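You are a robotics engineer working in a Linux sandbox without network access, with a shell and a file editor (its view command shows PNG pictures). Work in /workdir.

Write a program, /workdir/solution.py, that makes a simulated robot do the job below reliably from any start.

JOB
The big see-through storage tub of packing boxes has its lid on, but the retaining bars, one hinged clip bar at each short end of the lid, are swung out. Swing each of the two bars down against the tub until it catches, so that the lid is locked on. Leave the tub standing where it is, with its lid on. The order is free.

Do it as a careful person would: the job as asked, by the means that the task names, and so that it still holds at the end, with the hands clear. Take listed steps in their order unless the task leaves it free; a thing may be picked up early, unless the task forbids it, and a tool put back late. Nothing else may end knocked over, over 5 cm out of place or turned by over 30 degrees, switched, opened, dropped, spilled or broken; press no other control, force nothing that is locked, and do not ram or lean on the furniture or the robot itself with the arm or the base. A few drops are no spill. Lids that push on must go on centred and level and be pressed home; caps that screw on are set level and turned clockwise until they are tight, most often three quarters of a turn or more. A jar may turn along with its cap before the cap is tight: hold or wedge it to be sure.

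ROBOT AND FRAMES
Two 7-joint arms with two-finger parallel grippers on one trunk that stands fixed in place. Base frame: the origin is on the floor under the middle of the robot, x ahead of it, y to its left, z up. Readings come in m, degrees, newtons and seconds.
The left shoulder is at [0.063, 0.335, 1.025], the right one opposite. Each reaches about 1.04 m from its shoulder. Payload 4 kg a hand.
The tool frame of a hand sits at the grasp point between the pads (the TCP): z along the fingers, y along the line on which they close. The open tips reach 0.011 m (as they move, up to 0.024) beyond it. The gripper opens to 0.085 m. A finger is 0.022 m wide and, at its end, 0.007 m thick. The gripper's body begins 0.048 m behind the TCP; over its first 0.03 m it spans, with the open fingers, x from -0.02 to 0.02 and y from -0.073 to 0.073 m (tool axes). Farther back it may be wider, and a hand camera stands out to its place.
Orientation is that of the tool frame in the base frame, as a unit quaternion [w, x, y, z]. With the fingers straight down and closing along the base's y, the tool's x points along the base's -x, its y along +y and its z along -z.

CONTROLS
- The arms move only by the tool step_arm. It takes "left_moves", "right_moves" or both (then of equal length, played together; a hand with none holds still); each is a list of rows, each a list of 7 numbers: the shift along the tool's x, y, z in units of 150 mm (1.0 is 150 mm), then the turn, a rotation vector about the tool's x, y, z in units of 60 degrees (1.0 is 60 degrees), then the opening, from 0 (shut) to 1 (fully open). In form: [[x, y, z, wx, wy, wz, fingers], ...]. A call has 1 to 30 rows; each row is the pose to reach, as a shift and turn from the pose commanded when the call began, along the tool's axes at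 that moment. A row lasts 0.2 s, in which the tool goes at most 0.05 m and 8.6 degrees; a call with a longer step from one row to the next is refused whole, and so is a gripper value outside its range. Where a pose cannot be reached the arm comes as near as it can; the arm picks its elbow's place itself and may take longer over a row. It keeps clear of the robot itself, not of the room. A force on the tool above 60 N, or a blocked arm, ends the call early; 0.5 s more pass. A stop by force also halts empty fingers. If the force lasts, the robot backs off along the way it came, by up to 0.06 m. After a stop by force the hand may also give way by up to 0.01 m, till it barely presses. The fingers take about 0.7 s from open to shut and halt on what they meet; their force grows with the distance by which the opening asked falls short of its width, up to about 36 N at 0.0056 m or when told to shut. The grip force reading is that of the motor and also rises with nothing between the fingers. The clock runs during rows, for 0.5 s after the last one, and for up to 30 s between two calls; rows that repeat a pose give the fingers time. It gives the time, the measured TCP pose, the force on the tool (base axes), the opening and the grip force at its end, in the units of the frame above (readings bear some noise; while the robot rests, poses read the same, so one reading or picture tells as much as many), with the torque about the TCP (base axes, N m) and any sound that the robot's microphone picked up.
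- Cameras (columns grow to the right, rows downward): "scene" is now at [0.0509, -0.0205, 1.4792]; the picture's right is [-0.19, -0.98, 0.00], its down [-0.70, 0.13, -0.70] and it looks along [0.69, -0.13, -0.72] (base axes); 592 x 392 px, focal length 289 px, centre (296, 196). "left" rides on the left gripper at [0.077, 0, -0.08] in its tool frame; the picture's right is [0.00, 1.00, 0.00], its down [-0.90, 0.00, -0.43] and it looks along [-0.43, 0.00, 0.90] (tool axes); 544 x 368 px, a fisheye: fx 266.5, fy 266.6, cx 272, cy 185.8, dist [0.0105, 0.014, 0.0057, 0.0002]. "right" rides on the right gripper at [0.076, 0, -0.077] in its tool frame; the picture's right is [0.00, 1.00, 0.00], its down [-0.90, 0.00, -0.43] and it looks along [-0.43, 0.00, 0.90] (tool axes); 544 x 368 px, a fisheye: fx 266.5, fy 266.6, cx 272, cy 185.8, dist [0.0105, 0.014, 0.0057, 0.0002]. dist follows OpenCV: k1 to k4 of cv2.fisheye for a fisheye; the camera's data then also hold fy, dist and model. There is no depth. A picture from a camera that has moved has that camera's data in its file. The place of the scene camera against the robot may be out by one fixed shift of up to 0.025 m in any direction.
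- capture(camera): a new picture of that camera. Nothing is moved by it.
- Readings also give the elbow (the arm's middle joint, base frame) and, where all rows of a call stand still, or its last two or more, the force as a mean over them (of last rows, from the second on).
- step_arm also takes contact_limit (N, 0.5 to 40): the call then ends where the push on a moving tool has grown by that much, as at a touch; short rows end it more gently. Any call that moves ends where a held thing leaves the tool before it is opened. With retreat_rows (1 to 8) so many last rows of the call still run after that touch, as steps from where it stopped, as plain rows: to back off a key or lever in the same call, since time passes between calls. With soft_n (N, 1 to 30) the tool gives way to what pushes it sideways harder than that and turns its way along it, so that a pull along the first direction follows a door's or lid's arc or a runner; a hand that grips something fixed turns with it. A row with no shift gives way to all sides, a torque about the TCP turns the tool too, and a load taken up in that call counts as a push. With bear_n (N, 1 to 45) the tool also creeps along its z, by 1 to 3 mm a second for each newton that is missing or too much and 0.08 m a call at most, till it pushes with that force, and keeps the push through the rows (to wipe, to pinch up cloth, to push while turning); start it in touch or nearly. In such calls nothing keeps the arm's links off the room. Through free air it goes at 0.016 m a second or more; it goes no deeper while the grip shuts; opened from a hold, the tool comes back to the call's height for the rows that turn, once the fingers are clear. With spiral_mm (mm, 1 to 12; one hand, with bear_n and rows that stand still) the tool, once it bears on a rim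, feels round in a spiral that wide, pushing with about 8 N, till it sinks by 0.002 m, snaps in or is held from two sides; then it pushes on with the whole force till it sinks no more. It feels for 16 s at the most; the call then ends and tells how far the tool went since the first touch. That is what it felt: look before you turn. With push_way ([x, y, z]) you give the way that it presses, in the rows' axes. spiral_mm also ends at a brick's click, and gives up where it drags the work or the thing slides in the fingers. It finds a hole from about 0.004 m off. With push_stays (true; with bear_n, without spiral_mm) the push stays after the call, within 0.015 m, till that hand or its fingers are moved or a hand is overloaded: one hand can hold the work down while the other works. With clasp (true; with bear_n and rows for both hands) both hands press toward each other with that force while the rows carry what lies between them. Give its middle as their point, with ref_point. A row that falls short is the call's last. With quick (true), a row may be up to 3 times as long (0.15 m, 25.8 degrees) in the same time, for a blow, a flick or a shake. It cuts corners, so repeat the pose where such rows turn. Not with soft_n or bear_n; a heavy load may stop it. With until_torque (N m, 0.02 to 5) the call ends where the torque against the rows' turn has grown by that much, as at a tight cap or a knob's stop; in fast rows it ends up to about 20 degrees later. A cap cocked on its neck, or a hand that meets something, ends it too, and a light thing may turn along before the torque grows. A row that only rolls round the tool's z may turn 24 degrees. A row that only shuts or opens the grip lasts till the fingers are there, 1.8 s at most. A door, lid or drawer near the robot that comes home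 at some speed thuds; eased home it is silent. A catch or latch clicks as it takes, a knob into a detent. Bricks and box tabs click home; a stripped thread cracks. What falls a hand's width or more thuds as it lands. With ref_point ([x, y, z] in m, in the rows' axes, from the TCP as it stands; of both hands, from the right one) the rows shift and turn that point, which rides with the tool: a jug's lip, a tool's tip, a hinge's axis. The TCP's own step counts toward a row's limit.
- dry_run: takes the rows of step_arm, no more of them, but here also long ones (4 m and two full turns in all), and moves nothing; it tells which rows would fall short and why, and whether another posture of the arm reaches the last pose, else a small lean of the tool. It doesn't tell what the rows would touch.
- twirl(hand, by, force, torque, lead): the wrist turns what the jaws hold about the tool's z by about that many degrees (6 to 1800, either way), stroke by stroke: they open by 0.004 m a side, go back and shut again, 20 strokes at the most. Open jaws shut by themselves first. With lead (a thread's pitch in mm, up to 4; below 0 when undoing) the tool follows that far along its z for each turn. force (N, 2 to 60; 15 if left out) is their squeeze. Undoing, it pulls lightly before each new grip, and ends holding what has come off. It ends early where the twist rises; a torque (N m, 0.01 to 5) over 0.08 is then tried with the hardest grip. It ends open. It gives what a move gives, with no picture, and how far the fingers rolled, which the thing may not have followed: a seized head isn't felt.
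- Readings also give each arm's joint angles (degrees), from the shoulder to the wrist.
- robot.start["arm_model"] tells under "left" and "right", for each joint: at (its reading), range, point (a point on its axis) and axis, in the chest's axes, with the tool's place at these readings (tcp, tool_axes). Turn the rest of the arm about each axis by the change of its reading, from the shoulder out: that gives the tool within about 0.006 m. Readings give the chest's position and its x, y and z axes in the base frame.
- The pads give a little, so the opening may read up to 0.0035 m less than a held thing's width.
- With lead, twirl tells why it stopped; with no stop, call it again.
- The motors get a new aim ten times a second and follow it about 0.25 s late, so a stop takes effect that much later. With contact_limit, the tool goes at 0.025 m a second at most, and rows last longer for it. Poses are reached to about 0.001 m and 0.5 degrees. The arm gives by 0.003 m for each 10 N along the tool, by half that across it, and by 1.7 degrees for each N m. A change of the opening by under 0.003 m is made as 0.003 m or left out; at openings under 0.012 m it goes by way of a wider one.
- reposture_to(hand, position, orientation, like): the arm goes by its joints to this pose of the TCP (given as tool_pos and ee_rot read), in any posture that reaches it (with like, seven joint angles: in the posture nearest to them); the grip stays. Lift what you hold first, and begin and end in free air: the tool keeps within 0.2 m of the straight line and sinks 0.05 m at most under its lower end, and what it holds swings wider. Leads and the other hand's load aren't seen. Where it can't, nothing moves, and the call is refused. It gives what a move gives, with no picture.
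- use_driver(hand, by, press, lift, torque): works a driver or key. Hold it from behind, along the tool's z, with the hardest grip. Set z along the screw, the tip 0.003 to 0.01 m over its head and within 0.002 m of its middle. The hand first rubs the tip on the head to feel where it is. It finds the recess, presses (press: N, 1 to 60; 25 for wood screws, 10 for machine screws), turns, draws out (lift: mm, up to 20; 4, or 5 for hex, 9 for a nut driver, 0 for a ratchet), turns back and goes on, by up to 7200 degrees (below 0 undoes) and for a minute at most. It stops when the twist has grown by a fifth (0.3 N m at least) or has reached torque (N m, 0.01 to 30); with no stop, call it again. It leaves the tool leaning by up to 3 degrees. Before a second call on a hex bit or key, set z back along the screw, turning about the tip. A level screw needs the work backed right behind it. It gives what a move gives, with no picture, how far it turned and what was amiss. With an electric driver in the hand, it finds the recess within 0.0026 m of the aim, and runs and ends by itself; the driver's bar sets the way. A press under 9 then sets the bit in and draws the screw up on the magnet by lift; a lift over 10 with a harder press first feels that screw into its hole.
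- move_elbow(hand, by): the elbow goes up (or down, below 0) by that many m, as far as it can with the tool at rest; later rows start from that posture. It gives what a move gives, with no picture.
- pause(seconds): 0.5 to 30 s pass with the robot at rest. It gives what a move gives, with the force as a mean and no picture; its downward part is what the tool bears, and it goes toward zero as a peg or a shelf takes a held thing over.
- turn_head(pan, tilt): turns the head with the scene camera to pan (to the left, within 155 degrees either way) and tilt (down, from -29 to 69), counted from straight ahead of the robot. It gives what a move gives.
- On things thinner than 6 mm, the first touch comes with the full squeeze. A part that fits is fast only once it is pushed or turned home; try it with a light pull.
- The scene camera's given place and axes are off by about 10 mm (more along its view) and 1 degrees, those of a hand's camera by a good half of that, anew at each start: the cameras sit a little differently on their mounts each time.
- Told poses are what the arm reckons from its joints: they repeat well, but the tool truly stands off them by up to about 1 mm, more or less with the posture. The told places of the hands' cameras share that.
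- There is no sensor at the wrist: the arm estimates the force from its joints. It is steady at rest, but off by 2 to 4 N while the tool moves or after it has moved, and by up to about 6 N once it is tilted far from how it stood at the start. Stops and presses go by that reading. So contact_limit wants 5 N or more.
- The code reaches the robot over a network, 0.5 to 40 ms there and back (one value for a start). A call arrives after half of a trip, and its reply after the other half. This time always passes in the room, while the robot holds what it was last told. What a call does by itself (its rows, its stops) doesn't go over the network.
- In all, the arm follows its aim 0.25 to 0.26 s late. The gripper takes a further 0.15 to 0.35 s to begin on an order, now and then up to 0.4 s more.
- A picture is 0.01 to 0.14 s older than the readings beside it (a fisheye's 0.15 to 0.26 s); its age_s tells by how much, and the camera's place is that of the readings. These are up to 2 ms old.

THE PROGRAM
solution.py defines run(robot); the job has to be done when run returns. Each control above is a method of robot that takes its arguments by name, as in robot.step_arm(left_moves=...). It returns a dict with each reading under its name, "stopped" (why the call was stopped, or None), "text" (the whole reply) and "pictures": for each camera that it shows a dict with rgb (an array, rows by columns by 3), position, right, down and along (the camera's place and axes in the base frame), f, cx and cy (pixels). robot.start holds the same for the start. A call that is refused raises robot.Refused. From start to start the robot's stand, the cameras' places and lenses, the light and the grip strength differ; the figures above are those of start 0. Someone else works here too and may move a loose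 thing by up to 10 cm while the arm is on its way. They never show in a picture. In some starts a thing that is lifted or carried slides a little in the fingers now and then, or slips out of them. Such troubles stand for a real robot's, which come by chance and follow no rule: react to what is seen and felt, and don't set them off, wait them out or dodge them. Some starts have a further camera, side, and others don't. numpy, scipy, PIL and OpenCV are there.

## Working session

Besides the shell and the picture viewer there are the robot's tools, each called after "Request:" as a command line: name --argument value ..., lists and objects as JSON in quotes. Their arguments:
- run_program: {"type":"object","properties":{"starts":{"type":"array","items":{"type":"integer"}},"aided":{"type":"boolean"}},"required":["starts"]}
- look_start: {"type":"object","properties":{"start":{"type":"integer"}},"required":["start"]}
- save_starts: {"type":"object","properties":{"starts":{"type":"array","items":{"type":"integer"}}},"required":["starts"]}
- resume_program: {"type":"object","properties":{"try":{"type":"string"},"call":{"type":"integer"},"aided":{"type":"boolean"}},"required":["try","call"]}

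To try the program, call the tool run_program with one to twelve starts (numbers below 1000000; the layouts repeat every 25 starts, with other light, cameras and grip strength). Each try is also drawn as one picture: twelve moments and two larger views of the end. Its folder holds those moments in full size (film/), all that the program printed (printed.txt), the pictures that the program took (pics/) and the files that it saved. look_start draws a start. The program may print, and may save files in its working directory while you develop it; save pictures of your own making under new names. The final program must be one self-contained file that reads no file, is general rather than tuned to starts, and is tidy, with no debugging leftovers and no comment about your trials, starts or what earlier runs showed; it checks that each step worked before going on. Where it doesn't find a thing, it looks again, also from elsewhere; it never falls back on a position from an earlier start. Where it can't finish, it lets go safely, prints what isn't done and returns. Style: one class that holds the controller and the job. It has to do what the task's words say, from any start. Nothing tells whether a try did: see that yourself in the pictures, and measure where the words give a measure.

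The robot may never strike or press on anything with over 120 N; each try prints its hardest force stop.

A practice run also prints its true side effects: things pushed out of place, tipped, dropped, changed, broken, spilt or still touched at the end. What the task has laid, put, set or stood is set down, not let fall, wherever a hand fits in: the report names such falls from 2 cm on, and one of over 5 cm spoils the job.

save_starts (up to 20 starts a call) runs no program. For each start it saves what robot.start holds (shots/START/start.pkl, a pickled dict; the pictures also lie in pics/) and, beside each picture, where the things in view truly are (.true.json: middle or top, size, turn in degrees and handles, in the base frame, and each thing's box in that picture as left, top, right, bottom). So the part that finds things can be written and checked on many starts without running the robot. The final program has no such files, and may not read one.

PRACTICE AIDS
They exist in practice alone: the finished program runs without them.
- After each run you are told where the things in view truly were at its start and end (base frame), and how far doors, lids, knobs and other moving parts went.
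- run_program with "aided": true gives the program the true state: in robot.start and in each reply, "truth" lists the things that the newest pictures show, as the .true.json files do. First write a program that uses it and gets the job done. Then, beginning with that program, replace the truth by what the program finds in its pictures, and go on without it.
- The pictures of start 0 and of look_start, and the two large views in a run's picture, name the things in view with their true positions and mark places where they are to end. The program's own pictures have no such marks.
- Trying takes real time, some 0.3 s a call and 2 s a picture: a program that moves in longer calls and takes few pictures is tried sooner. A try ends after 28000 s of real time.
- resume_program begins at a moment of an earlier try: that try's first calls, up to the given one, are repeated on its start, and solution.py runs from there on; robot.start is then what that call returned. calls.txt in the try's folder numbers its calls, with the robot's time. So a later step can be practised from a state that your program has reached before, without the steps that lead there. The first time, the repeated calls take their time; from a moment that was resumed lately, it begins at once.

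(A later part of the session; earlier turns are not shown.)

Request:
run_program --starts '[313,914,1515,7016,12017,23018,34019,45020,156021,267022,378023,999999]'

```text
start 313: the program ran to its end; ended at 119 s after 72 calls; force stops 0; side effects: none; picture: runs/014_start313/film.png
truly, at the start (base frame, m): storage tub's left clip middle [0.58, -0.24, 1.158], turned to 39.8 degrees (shut 0.0, open 40.0); storage tub's right clip middle [0.58, 0.24, 1.158], turned to 39.8 degrees (shut 0.0, open 40.0); dropped paper liner middle [0.564, 0.042, 1.167], its own corners [[0.594, 0.014, 1.167], [0.593, 0.072, 1.167], [0.535, 0.07, 1.167], [0.535, 0.011, 1.167]], 100% lying open; storage tub lid middle [0.58, 0.0, 1.153], turned 90.0 degrees; gift bag box middle [0.517, 0.038, 1.005], turned 90.0 degrees; storage tub middle [0.58, 0.0, 1.032], turned 90.0 degrees; sticker box middle [0.636, 0.112, 1.007], turned 90.0 degrees; cake case box middle [0.608, -0.024, 1.015], turned 90.0 degrees; ribbon box middle [0.54, -0.136, 1.01], turned 90.0 degrees
truly, at the end (base frame, m): storage tub's left clip middle [0.58, -0.227, 1.143], turned to 0.1 degrees (shut 0.0, open 40.0); storage tub's right clip middle [0.58, 0.227, 1.143], turned to 0.0 degrees (shut 0.0, open 40.0); dropped paper liner middle [0.564, 0.042, 1.167], its own corners [[0.594, 0.014, 1.167], [0.593, 0.072, 1.167], [0.535, 0.07, 1.167], [0.535, 0.011, 1.167]], 100% lying open; ribbon box middle [0.54, -0.136, 1.01], turned 90.0 degrees; storage tub lid middle [0.58, 0.0, 1.153], turned 90.0 degrees
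truly, parts that move: storage tub's left clip turns from 0 (shut) to 40 (open) degrees: 39.8 at the start, 0.1 to 39.9 on the way, 0.1 at the end; storage tub's right clip turns from 0 (shut) to 40 (open) degrees: 39.8 at the start, 0 to 39.8 on the way, 0 at the end; kettle lid turns from 0 (shut) to 82 (open) degrees: -0 at the start, -0 to -0 on the way, -0 at the end; kettle switch turns from 0 (shut) to 14 (open) degrees: 0 at the start, 0 to 0 on the way, 0 at the end; tap spout turns from 0 (shut) to 60 (open) degrees: 0 at the start, 0 to 0 on the way, 0 at the end
The bar on the robot's left is locked.
The bar on the robot's right is locked.

start 914: the program ran to its end; ended at 116 s after 72 calls; force stops 0; side effects: none; picture: runs/014_start914/film.png
truly, at the start (base frame, m): storage tub's left clip middle [0.53, -0.24, 1.158], turned to 39.8 degrees (shut 0.0, open 40.0); storage tub's right clip middle [0.53, 0.24, 1.158], turned to 39.8 degrees (shut 0.0, open 40.0); dropped paper liner middle [0.514, 0.042, 1.167], its own corners [[0.544, 0.014, 1.167], [0.543, 0.072, 1.167], [0.485, 0.07, 1.167], [0.485, 0.011, 1.167]], 100% lying open; storage tub lid middle [0.53, 0.0, 1.153], turned 90.0 degrees; gift bag box middle [0.467, 0.038, 1.005], turned 90.0 degrees; storage tub middle [0.53, 0.0, 1.032], turned 90.0 degrees; sticker box middle [0.586, 0.112, 1.007], turned 90.0 degrees; cake case box middle [0.558, -0.024, 1.015], turned 90.0 degrees; ribbon box middle [0.49, -0.136, 1.01], turned 90.0 degrees; twist tie box middle [0.62, -0.067, 1.0], turned 90.0 degrees
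truly, at the end (base frame, m): storage tub's left clip middle [0.53, -0.227, 1.143], turned to 0.1 degrees (shut 0.0, open 40.0); storage tub's right clip middle [0.53, 0.227, 1.143], turned to 0.0 degrees (shut 0.0, open 40.0); dropped paper liner middle [0.514, 0.042, 1.167], its own corners [[0.544, 0.014, 1.167], [0.543, 0.072, 1.167], [0.485, 0.07, 1.167], [0.485, 0.011, 1.167]], 100% lying open; ribbon box middle [0.49, -0.136, 1.01], turned 90.0 degrees; kettle lid middle [0.761, 0.345, 1.125], turned to -0.0 degrees (shut 0.0, open 82.0); storage tub lid middle [0.53, 0.0, 1.153], turned 90.0 degrees; sticker box middle [0.586, 0.112, 1.007], turned 90.0 degrees
truly, parts that move: storage tub's left clip turns from 0 (shut) to 40 (open) degrees: 39.8 at the start, 0.1 to 39.9 on the way, 0.1 at the end; storage tub's right clip turns from 0 (shut) to 40 (open) degrees: 39.8 at the start, 0 to 39.8 on the way, 0 at the end; kettle lid turns from 0 (shut) to 82 (open) degrees: -0 at the start, -0 to -0 on the way, -0 at the end; kettle switch turns from 0 (shut) to 14 (open) degrees: 0 at the start, 0 to 0 on the way, 0 at the end; tap spout turns from 0 (shut) to 60 (open) degrees: 0 at the start, 0 to 0 on the way, 0 at the end
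The bar on the robot's left is locked.
The bar on the robot's right is locked.

start 1515: the program ran to its end; ended at 117 s after 73 calls; force stops 0; side effects: none; picture: runs/014_start1515/film.png
truly, at the start (base frame, m): storage tub's left clip middle [0.53, -0.29, 1.158], turned to 39.8 degrees (shut 0.0, open 40.0); storage tub's right clip middle [0.53, 0.191, 1.158], turned to 39.8 degrees (shut 0.0, open 40.0); dropped paper liner middle [0.514, -0.008, 1.167], its own corners [[0.544, -0.036, 1.167], [0.543, 0.023, 1.167], [0.484, 0.02, 1.167], [0.485, -0.039, 1.167]], 100% lying open; storage tub lid middle [0.53, -0.05, 1.153], turned 90.0 degrees; gift bag box middle [0.467, -0.012, 1.005], turned 90.0 degrees; storage tub middle [0.53, -0.05, 1.032], turned 90.0 degrees; sticker box middle [0.586, 0.062, 1.007], turned 90.0 degrees; cake case box middle [0.558, -0.074, 1.015], turned 90.0 degrees; ribbon box middle [0.49, -0.186, 1.01], turned 90.0 degrees; twist tie box middle [0.62, -0.117, 1.0], turned 90.0 degrees
truly, at the end (base frame, m): storage tub's left clip middle [0.53, -0.277, 1.143], turned to 0.1 degrees (shut 0.0, open 40.0); storage tub's right clip middle [0.53, 0.177, 1.143], turned to 0.0 degrees (shut 0.0, open 40.0); ribbon box middle [0.49, -0.186, 1.01], turned 90.0 degrees; storage tub lid middle [0.53, -0.05, 1.153], turned 90.0 degrees; dropped paper liner middle [0.514, -0.008, 1.167], its own corners [[0.544, -0.036, 1.167], [0.543, 0.023, 1.167], [0.484, 0.02, 1.167], [0.485, -0.039, 1.167]], 100% lying open; kettle lid middle [0.76, 0.295, 1.125], turned to -0.0 degrees (shut 0.0, open 82.0)
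truly, parts that move: storage tub's left clip turns from 0 (shut) to 40 (open) degrees: 39.8 at the start, 0.1 to 39.9 on the way, 0.1 at the end; storage tub's right clip turns from 0 (shut) to 40 (open) degrees: 39.8 at the start, 0 to 39.8 on the way, 0 at the end; kettle lid turns from 0 (shut) to 82 (open) degrees: -0 at the start, -0 to -0 on the way, -0 at the end; kettle switch turns from 0 (shut) to 14 (open) degrees: 0 at the start, 0 to 0 on the way, 0 at the end; tap spout turns from 0 (shut) to 60 (open) degrees: 0 at the start, 0 to 0 on the way, 0 at the end
The bar on the robot's left is locked.
The bar on the robot's right is locked.

start 7016: the program ran to its end; ended at 120 s after 73 calls; force stops 0; side effects: none; picture: runs/014_start7016/film.png
truly, at the start (base frame, m): storage tub's left clip middle [0.58, -0.24, 1.158], turned to 39.8 degrees (shut 0.0, open 40.0); storage tub's right clip middle [0.58, 0.24, 1.158], turned to 39.8 degrees (shut 0.0, open 40.0); dropped paper liner middle [0.564, 0.042, 1.167], its own corners [[0.594, 0.014, 1.167], [0.593, 0.072, 1.167], [0.535, 0.07, 1.167], [0.535, 0.011, 1.167]], 100% lying open; storage tub lid middle [0.58, 0.0, 1.153], turned 90.0 degrees; gift bag box middle [0.517, 0.038, 1.005], turned 90.0 degrees; storage tub middle [0.58, 0.0, 1.032], turned 90.0 degrees; sticker box middle [0.636, 0.112, 1.007], turned 90.0 degrees; cake case box middle [0.608, -0.024, 1.015], turned 90.0 degrees
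truly, at the end (base frame, m): storage tub's left clip middle [0.58, -0.227, 1.143], turned to 0.1 degrees (shut 0.0, open 40.0); storage tub's right clip middle [0.58, 0.227, 1.143], turned to 0.0 degrees (shut 0.0, open 40.0); dropped paper liner middle [0.564, 0.042, 1.167], its own corners [[0.594, 0.014, 1.167], [0.593, 0.072, 1.167], [0.535, 0.07, 1.167], [0.535, 0.011, 1.167]], 100% lying open; ribbon box middle [0.54, -0.136, 1.01], turned 90.0 degrees; storage tub lid middle [0.58, 0.0, 1.153], turned 90.0 degrees
truly, parts that move: storage tub's left clip turns from 0 (shut) to 40 (open) degrees: 39.8 at the start, 0.1 to 39.9 on the way, 0.1 at the end; storage tub's right clip turns from 0 (shut) to 40 (open) degrees: 39.8 at the start, 0 to 39.8 on the way, 0 at the end; kettle lid turns from 0 (shut) to 82 (open) degrees: -0 at the start, -0 to -0 on the way, -0 at the end; kettle switch turns from 0 (shut) to 14 (open) degrees: 0 at the start, 0 to 0 on the way, 0 at the end; tap spout turns from 0 (shut) to 60 (open) degrees: 0 at the start, 0 to 0 on the way, 0 at the end
The bar on the robot's left is locked.
The bar on the robot's right is locked.

start 12017: the program ran to its end; ended at 115 s after 73 calls; force stops 0; side effects: none; picture: runs/014_start12017/film.png
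truly, at the start (base frame, m): storage tub's left clip middle [0.53, -0.24, 1.158], turned to 39.8 degrees (shut 0.0, open 40.0); storage tub's right clip middle [0.53, 0.24, 1.158], turned to 39.8 degrees (shut 0.0, open 40.0); dropped paper liner middle [0.514, 0.042, 1.167], its own corners [[0.544, 0.014, 1.167], [0.543, 0.072, 1.167], [0.485, 0.07, 1.167], [0.485, 0.011, 1.167]], 100% lying open; storage tub lid middle [0.53, 0.0, 1.153], turned 90.0 degrees; gift bag box middle [0.467, 0.038, 1.005], turned 90.0 degrees; storage tub middle [0.53, 0.0, 1.032], turned 90.0 degrees; sticker box middle [0.586, 0.112, 1.007], turned 90.0 degrees; cake case box middle [0.558, -0.024, 1.015], turned 90.0 degrees; ribbon box middle [0.49, -0.136, 1.01], turned 90.0 degrees; twist tie box middle [0.62, -0.067, 1.0], turned 90.0 degrees
truly, at the end (base frame, m): storage tub's left clip middle [0.53, -0.227, 1.143], turned to 0.1 degrees (shut 0.0, open 40.0); storage tub's right clip middle [0.53, 0.227, 1.143], turned to 0.0 degrees (shut 0.0, open 40.0); dropped paper liner middle [0.514, 0.042, 1.167], its own corners [[0.544, 0.014, 1.167], [0.543, 0.072, 1.167], [0.485, 0.07, 1.167], [0.485, 0.011, 1.167]], 100% lying open; ribbon box middle [0.49, -0.137, 1.01], turned 90.0 degrees; kettle lid middle [0.761, 0.345, 1.125], turned to -0.0 degrees (shut 0.0, open 82.0); storage tub lid middle [0.53, 0.0, 1.153], turned 90.0 degrees; sticker box middle [0.586, 0.112, 1.007], turned 90.0 degrees
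truly, parts that move: storage tub's left clip turns from 0 (shut) to 40 (open) degrees: 39.8 at the start, 0.1 to 39.9 on the way, 0.1 at the end; storage tub's right clip turns from 0 (shut) to 40 (open) degrees: 39.8 at the start, 0 to 39.8 on the way, 0 at the end; kettle lid turns from 0 (shut) to 82 (open) degrees: -0 at the start, -0 to -0 on the way, -0 at the end; kettle switch turns from 0 (shut) to 14 (open) degrees: 0 at the start, 0 to 0 on the way, 0 at the end; tap spout turns from 0 (shut) to 60 (open) degrees: 0 at the start, 0 to 0 on the way, 0 at the end
The bar on the robot's left is locked.
The bar on the robot's right is locked.

start 23018: the program ran to its end; ended at 114 s after 72 calls; force stops 0; side effects: none; picture: runs/014_start23018/film.png
truly, at the start (base frame, m): storage tub's left clip middle [0.53, -0.29, 1.158], turned to 39.8 degrees (shut 0.0, open 40.0); storage tub's right clip middle [0.53, 0.191, 1.158], turned to 39.8 degrees (shut 0.0, open 40.0); dropped paper liner middle [0.514, -0.008, 1.167], its own corners [[0.544, -0.036, 1.167], [0.543, 0.023, 1.167], [0.484, 0.02, 1.167], [0.485, -0.039, 1.167]], 100% lying open; storage tub lid middle [0.53, -0.05, 1.153], turned 90.0 degrees; gift bag box middle [0.467, -0.012, 1.005], turned 90.0 degrees; storage tub middle [0.53, -0.05, 1.032], turned 90.0 degrees; sticker box middle [0.586, 0.062, 1.007], turned 90.0 degrees; cake case box middle [0.558, -0.074, 1.015], turned 90.0 degrees; ribbon box middle [0.49, -0.186, 1.01], turned 90.0 degrees
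truly, at the end (base frame, m): storage tub's left clip middle [0.53, -0.277, 1.143], turned to 0.1 degrees (shut 0.0, open 40.0); storage tub's right clip middle [0.53, 0.177, 1.143], turned to 0.0 degrees (shut 0.0, open 40.0); ribbon box middle [0.49, -0.186, 1.01], turned 90.0 degrees; storage tub lid middle [0.53, -0.05, 1.153], turned 90.0 degrees; dropped paper liner middle [0.514, -0.008, 1.167], its own corners [[0.544, -0.036, 1.167], [0.543, 0.023, 1.167], [0.484, 0.02, 1.167], [0.485, -0.039, 1.167]], 100% lying open; kettle lid middle [0.76, 0.295, 1.125], turned to -0.0 degrees (shut 0.0, open 82.0)
truly, parts that move: storage tub's left clip turns from 0 (shut) to 40 (open) degrees: 39.8 at the start, 0.1 to 39.9 on the way, 0.1 at the end; storage tub's right clip turns from 0 (shut) to 40 (open) degrees: 39.8 at the start, 0 to 39.8 on the way, 0 at the end; kettle lid turns from 0 (shut) to 82 (open) degrees: -0 at the start, -0 to -0 on the way, -0 at the end; kettle switch turns from 0 (shut) to 14 (open) degrees: 0 at the start, 0 to 0 on the way, 0 at the end; tap spout turns from 0 (shut) to 60 (open) degrees: 0 at the start, 0 to 0 on the way, 0 at the end
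The bar on the robot's left is locked.
The bar on the robot's right is locked.

start 34019: the program ran to its end; ended at 119 s after 74 calls; force stops 0; side effects: none; picture: runs/014_start34019/film.png
truly, at the start (base frame, m): storage tub's left clip middle [0.58, -0.24, 1.158], turned to 39.8 degrees (shut 0.0, open 40.0); storage tub's right clip middle [0.58, 0.24, 1.158], turned to 39.8 degrees (shut 0.0, open 40.0); dropped paper liner middle [0.564, 0.042, 1.167], its own corners [[0.594, 0.014, 1.167], [0.593, 0.072, 1.167], [0.535, 0.07, 1.167], [0.535, 0.011, 1.167]], 100% lying open; storage tub lid middle [0.58, 0.0, 1.153], turned 90.0 degrees; gift bag box middle [0.517, 0.038, 1.005], turned 90.0 degrees; storage tub middle [0.58, 0.0, 1.032], turned 90.0 degrees; sticker box middle [0.636, 0.112, 1.007], turned 90.0 degrees; cake case box middle [0.608, -0.024, 1.015], turned 90.0 degrees; ribbon box middle [0.54, -0.136, 1.01], turned 90.0 degrees; twist tie box middle [0.67, -0.067, 1.0], turned 90.0 degrees
truly, at the end (base frame, m): storage tub's left clip middle [0.58, -0.227, 1.143], turned to 0.1 degrees (shut 0.0, open 40.0); storage tub's right clip middle [0.58, 0.227, 1.143], turned to 0.0 degrees (shut 0.0, open 40.0); dropped paper liner middle [0.564, 0.042, 1.167], its own corners [[0.594, 0.014, 1.167], [0.593, 0.072, 1.167], [0.535, 0.07, 1.167], [0.535, 0.011, 1.167]], 100% lying open; ribbon box middle [0.54, -0.137, 1.01], turned 90.0 degrees; storage tub lid middle [0.58, 0.0, 1.153], turned 90.0 degrees
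truly, parts that move: storage tub's left clip turns from 0 (shut) to 40 (open) degrees: 39.8 at the start, 0.1 to 39.9 on the way, 0.1 at the end; storage tub's right clip turns from 0 (shut) to 40 (open) degrees: 39.8 at the start, 0 to 39.8 on the way, 0 at the end; kettle lid turns from 0 (shut) to 82 (open) degrees: -0 at the start, -0 to -0 on the way, -0 at the end; kettle switch turns from 0 (shut) to 14 (open) degrees: 0 at the start, 0 to 0 on the way, 0 at the end; tap spout turns from 0 (shut) to 60 (open) degrees: 0 at the start, 0 to 0 on the way, 0 at the end
The bar on the robot's left is locked.
The bar on the robot's right is locked.

start 45020: the program ran to its end; ended at 122 s after 74 calls; force stops 0; side effects: none; picture: runs/014_start45020/film.png
truly, at the start (base frame, m): storage tub's left clip middle [0.53, -0.24, 1.158], turned to 39.8 degrees (shut 0.0, open 40.0); storage tub's right clip middle [0.53, 0.24, 1.158], turned to 39.8 degrees (shut 0.0, open 40.0); dropped paper liner middle [0.514, 0.042, 1.167], its own corners [[0.544, 0.014, 1.167], [0.543, 0.072, 1.167], [0.485, 0.07, 1.167], [0.485, 0.011, 1.167]], 100% lying open; storage tub lid middle [0.53, 0.0, 1.153], turned 90.0 degrees; gift bag box middle [0.467, 0.038, 1.005], turned 90.0 degrees; storage tub middle [0.53, 0.0, 1.032], turned 90.0 degrees; sticker box middle [0.586, 0.112, 1.007], turned 90.0 degrees; cake case box middle [0.558, -0.024, 1.015], turned 90.0 degrees; ribbon box middle [0.49, -0.136, 1.01], turned 90.0 degrees; twist tie box middle [0.62, -0.067, 1.0], turned 90.0 degrees
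truly, at the end (base frame, m): storage tub's left clip middle [0.53, -0.227, 1.143], turned to 0.1 degrees (shut 0.0, open 40.0); storage tub's right clip middle [0.53, 0.227, 1.143], turned to 0.0 degrees (shut 0.0, open 40.0); dropped paper liner middle [0.514, 0.042, 1.167], its own corners [[0.544, 0.014, 1.167], [0.543, 0.073, 1.167], [0.484, 0.07, 1.167], [0.485, 0.011, 1.167]], 100% lying open; ribbon box middle [0.49, -0.136, 1.01], turned 90.0 degrees; kettle lid middle [0.761, 0.345, 1.125], turned to -0.0 degrees (shut 0.0, open 82.0); storage tub lid middle [0.53, 0.0, 1.153], turned 90.0 degrees; sticker box middle [0.586, 0.112, 1.007], turned 90.0 degrees
truly, parts that move: storage tub's left clip turns from 0 (shut) to 40 (open) degrees: 39.8 at the start, 0.1 to 39.9 on the way, 0.1 at the end; storage tub's right clip turns from 0 (shut) to 40 (open) degrees: 39.8 at the start, 0 to 39.8 on the way, 0 at the end; kettle lid turns from 0 (shut) to 82 (open) degrees: -0 at the start, -0 to -0 on the way, -0 at the end; kettle switch turns from 0 (shut) to 14 (open) degrees: 0 at the start, 0 to 0 on the way, 0 at the end; tap spout turns from 0 (shut) to 60 (open) degrees: 0 at the start, 0 to 0 on the way, 0 at the end
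The bar on the robot's left is locked.
The bar on the robot's right is locked.

start 156021: the program ran to its end; ended at 122 s after 74 calls; force stops 0; side effects: none; picture: runs/014_start156021/film.png
truly, at the start (base frame, m): storage tub's left clip middle [0.53, -0.29, 1.158], turned to 39.8 degrees (shut 0.0, open 40.0); storage tub's right clip middle [0.53, 0.191, 1.158], turned to 39.8 degrees (shut 0.0, open 40.0); dropped paper liner middle [0.514, -0.008, 1.167], its own corners [[0.544, -0.036, 1.167], [0.543, 0.023, 1.167], [0.484, 0.02, 1.167], [0.485, -0.039, 1.167]], 100% lying open; storage tub lid middle [0.53, -0.05, 1.153], turned 90.0 degrees; gift bag box middle [0.467, -0.012, 1.005], turned 90.0 degrees; storage tub middle [0.53, -0.05, 1.032], turned 90.0 degrees; sticker box middle [0.586, 0.062, 1.007], turned 90.0 degrees; cake case box middle [0.558, -0.074, 1.015], turned 90.0 degrees; ribbon box middle [0.49, -0.186, 1.01], turned 90.0 degrees
truly, at the end (base frame, m): storage tub's left clip middle [0.53, -0.277, 1.143], turned to 0.1 degrees (shut 0.0, open 40.0); storage tub's right clip middle [0.53, 0.177, 1.143], turned to 0.0 degrees (shut 0.0, open 40.0); ribbon box middle [0.49, -0.186, 1.01], turned 90.0 degrees; storage tub lid middle [0.53, -0.05, 1.153], turned 90.0 degrees; dropped paper liner middle [0.514, -0.008, 1.167], its own corners [[0.544, -0.036, 1.167], [0.543, 0.023, 1.167], [0.484, 0.02, 1.167], [0.485, -0.039, 1.167]], 100% lying open; kettle lid middle [0.76, 0.295, 1.125], turned to -0.0 degrees (shut 0.0, open 82.0)
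truly, parts that move: storage tub's left clip turns from 0 (shut) to 40 (open) degrees: 39.8 at the start, 0.1 to 39.9 on the way, 0.1 at the end; storage tub's right clip turns from 0 (shut) to 40 (open) degrees: 39.8 at the start, 0 to 39.8 on the way, 0 at the end; kettle lid turns from 0 (shut) to 82 (open) degrees: -0 at the start, -0 to -0 on the way, -0 at the end; kettle switch turns from 0 (shut) to 14 (open) degrees: 0 at the start, 0 to 0 on the way, 0 at the end; tap spout turns from 0 (shut) to 60 (open) degrees: 0 at the start, 0 to 0 on the way, 0 at the end
The bar on the robot's left is locked.
The bar on the robot's right is locked.

start 267022: the program ran to its end; ended at 117 s after 74 calls; force stops 0; side effects: none; picture: runs/014_start267022/film.png
truly, at the start (base frame, m): storage tub's left clip middle [0.58, -0.24, 1.158], turned to 39.8 degrees (shut 0.0, open 40.0); storage tub's right clip middle [0.58, 0.24, 1.158], turned to 39.8 degrees (shut 0.0, open 40.0); dropped paper liner middle [0.564, 0.042, 1.167], its own corners [[0.594, 0.014, 1.167], [0.593, 0.072, 1.167], [0.535, 0.07, 1.167], [0.535, 0.011, 1.167]], 100% lying open; storage tub lid middle [0.58, 0.0, 1.153], turned 90.0 degrees; gift bag box middle [0.517, 0.038, 1.005], turned 90.0 degrees; storage tub middle [0.58, 0.0, 1.032], turned 90.0 degrees; sticker box middle [0.636, 0.112, 1.007], turned 90.0 degrees; cake case box middle [0.608, -0.024, 1.015], turned 90.0 degrees; ribbon box middle [0.54, -0.136, 1.01], turned 90.0 degrees
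truly, at the end (base frame, m): storage tub's left clip middle [0.58, -0.227, 1.143], turned to 0.1 degrees (shut 0.0, open 40.0); storage tub's right clip middle [0.58, 0.227, 1.143], turned to 0.0 degrees (shut 0.0, open 40.0); dropped paper liner middle [0.564, 0.042, 1.167], its own corners [[0.594, 0.014, 1.167], [0.593, 0.073, 1.167], [0.534, 0.07, 1.167], [0.535, 0.011, 1.167]], 100% lying open; ribbon box middle [0.54, -0.136, 1.01], turned 90.0 degrees; storage tub lid middle [0.58, 0.0, 1.153], turned 90.0 degrees
truly, parts that move: storage tub's left clip turns from 0 (shut) to 40 (open) degrees: 39.8 at the start, 0.1 to 39.9 on the way, 0.1 at the end; storage tub's right clip turns from 0 (shut) to 40 (open) degrees: 39.8 at the start, 0 to 39.8 on the way, 0 at the end; kettle lid turns from 0 (shut) to 82 (open) degrees: -0 at the start, -0 to -0 on the way, -0 at the end; kettle switch turns from 0 (shut) to 14 (open) degrees: 0 at the start, 0 to 0 on the way, 0 at the end; tap spout turns from 0 (shut) to 60 (open) degrees: 0 at the start, 0 to 0 on the way, 0 at the end
The bar on the robot's left is locked.
The bar on the robot's right is locked.

start 378023: the program ran to its end; ended at 115 s after 73 calls; force stops 0; side effects: none; picture: runs/014_start378023/film.png
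truly, at the start (base frame, m): storage tub's left clip middle [0.53, -0.24, 1.158], turned to 39.8 degrees (shut 0.0, open 40.0); storage tub's right clip middle [0.53, 0.24, 1.158], turned to 39.8 degrees (shut 0.0, open 40.0); dropped paper liner middle [0.514, 0.042, 1.167], its own corners [[0.544, 0.014, 1.167], [0.543, 0.072, 1.167], [0.485, 0.07, 1.167], [0.485, 0.011, 1.167]], 100% lying open; storage tub lid middle [0.53, 0.0, 1.153], turned 90.0 degrees; gift bag box middle [0.467, 0.038, 1.005], turned 90.0 degrees; storage tub middle [0.53, 0.0, 1.032], turned 90.0 degrees; sticker box middle [0.586, 0.112, 1.007], turned 90.0 degrees; cake case box middle [0.558, -0.024, 1.015], turned 90.0 degrees; ribbon box middle [0.49, -0.136, 1.01], turned 90.0 degrees; twist tie box middle [0.62, -0.067, 1.0], turned 90.0 degrees
truly, at the end (base frame, m): storage tub's left clip middle [0.53, -0.227, 1.143], turned to 0.1 degrees (shut 0.0, open 40.0); storage tub's right clip middle [0.53, 0.227, 1.143], turned to 0.0 degrees (shut 0.0, open 40.0); dropped paper liner middle [0.514, 0.042, 1.167], its own corners [[0.544, 0.014, 1.167], [0.543, 0.072, 1.167], [0.485, 0.07, 1.167], [0.485, 0.011, 1.167]], 100% lying open; ribbon box middle [0.49, -0.136, 1.01], turned 90.0 degrees; kettle lid middle [0.761, 0.345, 1.125], turned to -0.0 degrees (shut 0.0, open 82.0); storage tub lid middle [0.53, 0.0, 1.153], turned 90.0 degrees; sticker box middle [0.586, 0.112, 1.007], turned 90.0 degrees
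truly, parts that move: storage tub's left clip turns from 0 (shut) to 40 (open) degrees: 39.8 at the start, 0.1 to 39.9 on the way, 0.1 at the end; storage tub's right clip turns from 0 (shut) to 40 (open) degrees: 39.8 at the start, 0 to 39.8 on the way, 0 at the end; kettle lid turns from 0 (shut) to 82 (open) degrees: -0 at the start, -0 to -0 on the way, -0 at the end; kettle switch turns from 0 (shut) to 14 (open) degrees: 0 at the start, 0 to 0 on the way, 0 at the end; tap spout turns from 0 (shut) to 60 (open) degrees: 0 at the start, 0 to 0 on the way, 0 at the end
The bar on the robot's left is locked.
The bar on the robot's right is locked.

start 999999: the program ran to its end; ended at 116 s after 73 calls; force stops 0; side effects: none; picture: runs/014_start999999/film.png
truly, at the start (base frame, m): storage tub's left clip middle [0.53, -0.24, 1.158], turned to 39.8 degrees (shut 0.0, open 40.0); storage tub's right clip middle [0.53, 0.241, 1.158], turned to 39.8 degrees (shut 0.0, open 40.0); dropped paper liner middle [0.514, 0.042, 1.167], its own corners [[0.544, 0.014, 1.167], [0.543, 0.073, 1.167], [0.484, 0.07, 1.167], [0.485, 0.011, 1.167]], 100% lying open; storage tub lid middle [0.53, 0.0, 1.153], turned 90.0 degrees; gift bag box middle [0.467, 0.038, 1.005], turned 90.0 degrees; storage tub middle [0.53, 0.0, 1.032], turned 90.0 degrees; sticker box middle [0.586, 0.112, 1.007], turned 90.0 degrees; cake case box middle [0.558, -0.024, 1.015], turned 90.0 degrees; ribbon box middle [0.49, -0.136, 1.01], turned 90.0 degrees; twist tie box middle [0.62, -0.067, 1.0], turned 90.0 degrees
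truly, at the end (base frame, m): storage tub's left clip middle [0.53, -0.227, 1.143], turned to 0.1 degrees (shut 0.0, open 40.0); storage tub's right clip middle [0.53, 0.227, 1.143], turned to 0.0 degrees (shut 0.0, open 40.0); dropped paper liner middle [0.514, 0.042, 1.167], its own corners [[0.544, 0.014, 1.167], [0.543, 0.073, 1.167], [0.484, 0.07, 1.167], [0.485, 0.011, 1.167]], 100% lying open; ribbon box middle [0.49, -0.136, 1.01], turned 90.0 degrees; kettle lid middle [0.76, 0.345, 1.125], turned to -0.0 degrees (shut 0.0, open 82.0); storage tub lid middle [0.53, 0.0, 1.153], turned 90.0 degrees; sticker box middle [0.586, 0.112, 1.007], turned 90.0 degrees
truly, parts that move: storage tub's left clip turns from 0 (shut) to 40 (open) degrees: 39.8 at the start, 0.1 to 39.9 on the way, 0.1 at the end; storage tub's right clip turns from 0 (shut) to 40 (open) degrees: 39.8 at the start, 0 to 39.8 on the way, 0 at the end; kettle lid turns from 0 (shut) to 82 (open) degrees: -0 at the start, -0 to -0 on the way, -0 at the end; kettle switch turns from 0 (shut) to 14 (open) degrees: 0 at the start, 0 to 0 on the way, 0 at the end; tap spout turns from 0 (shut) to 60 (open) degrees: 0 at the start, 0 to 0 on the way, 0 at the end
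The bar on the robot's left is locked.
The bar on the robot's right is locked.
```

View /workdir/runs/013_start3057/film.png

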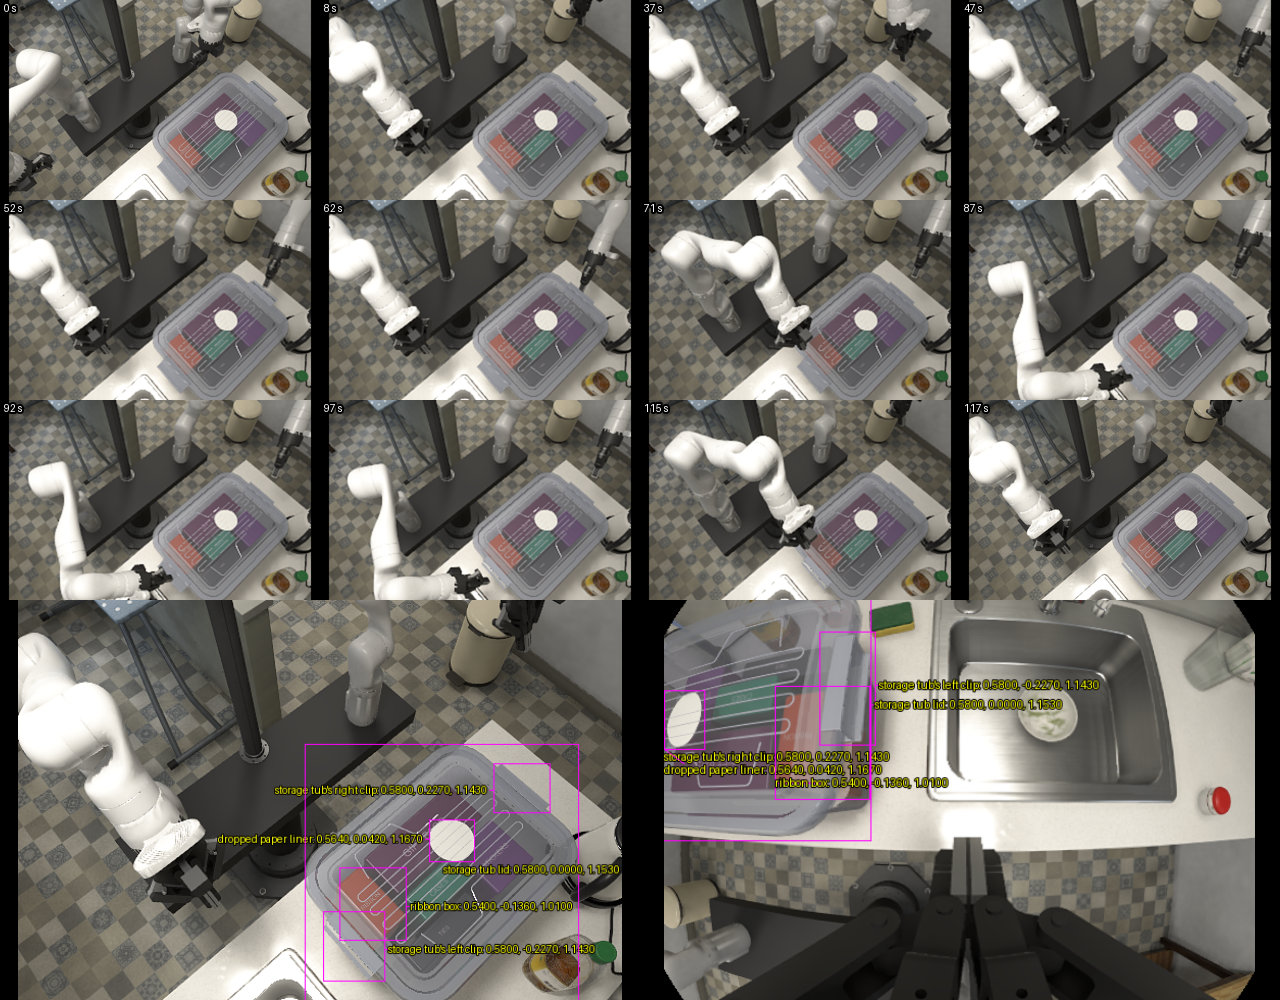

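```bash
cd /workdir && cmp main.py solution.py && grep -c "^class " solution.py && grep -n -i "debug\|pickle\|truth\|trial" solution.py; tail -5 solution.py
```

```text
1
        return np.linalg.norm(np.median(colour[:, 8:] - colour[:, :-8], axis=0), axis=1).max()


def run(robot):
    TubLocker(robot).run()
```

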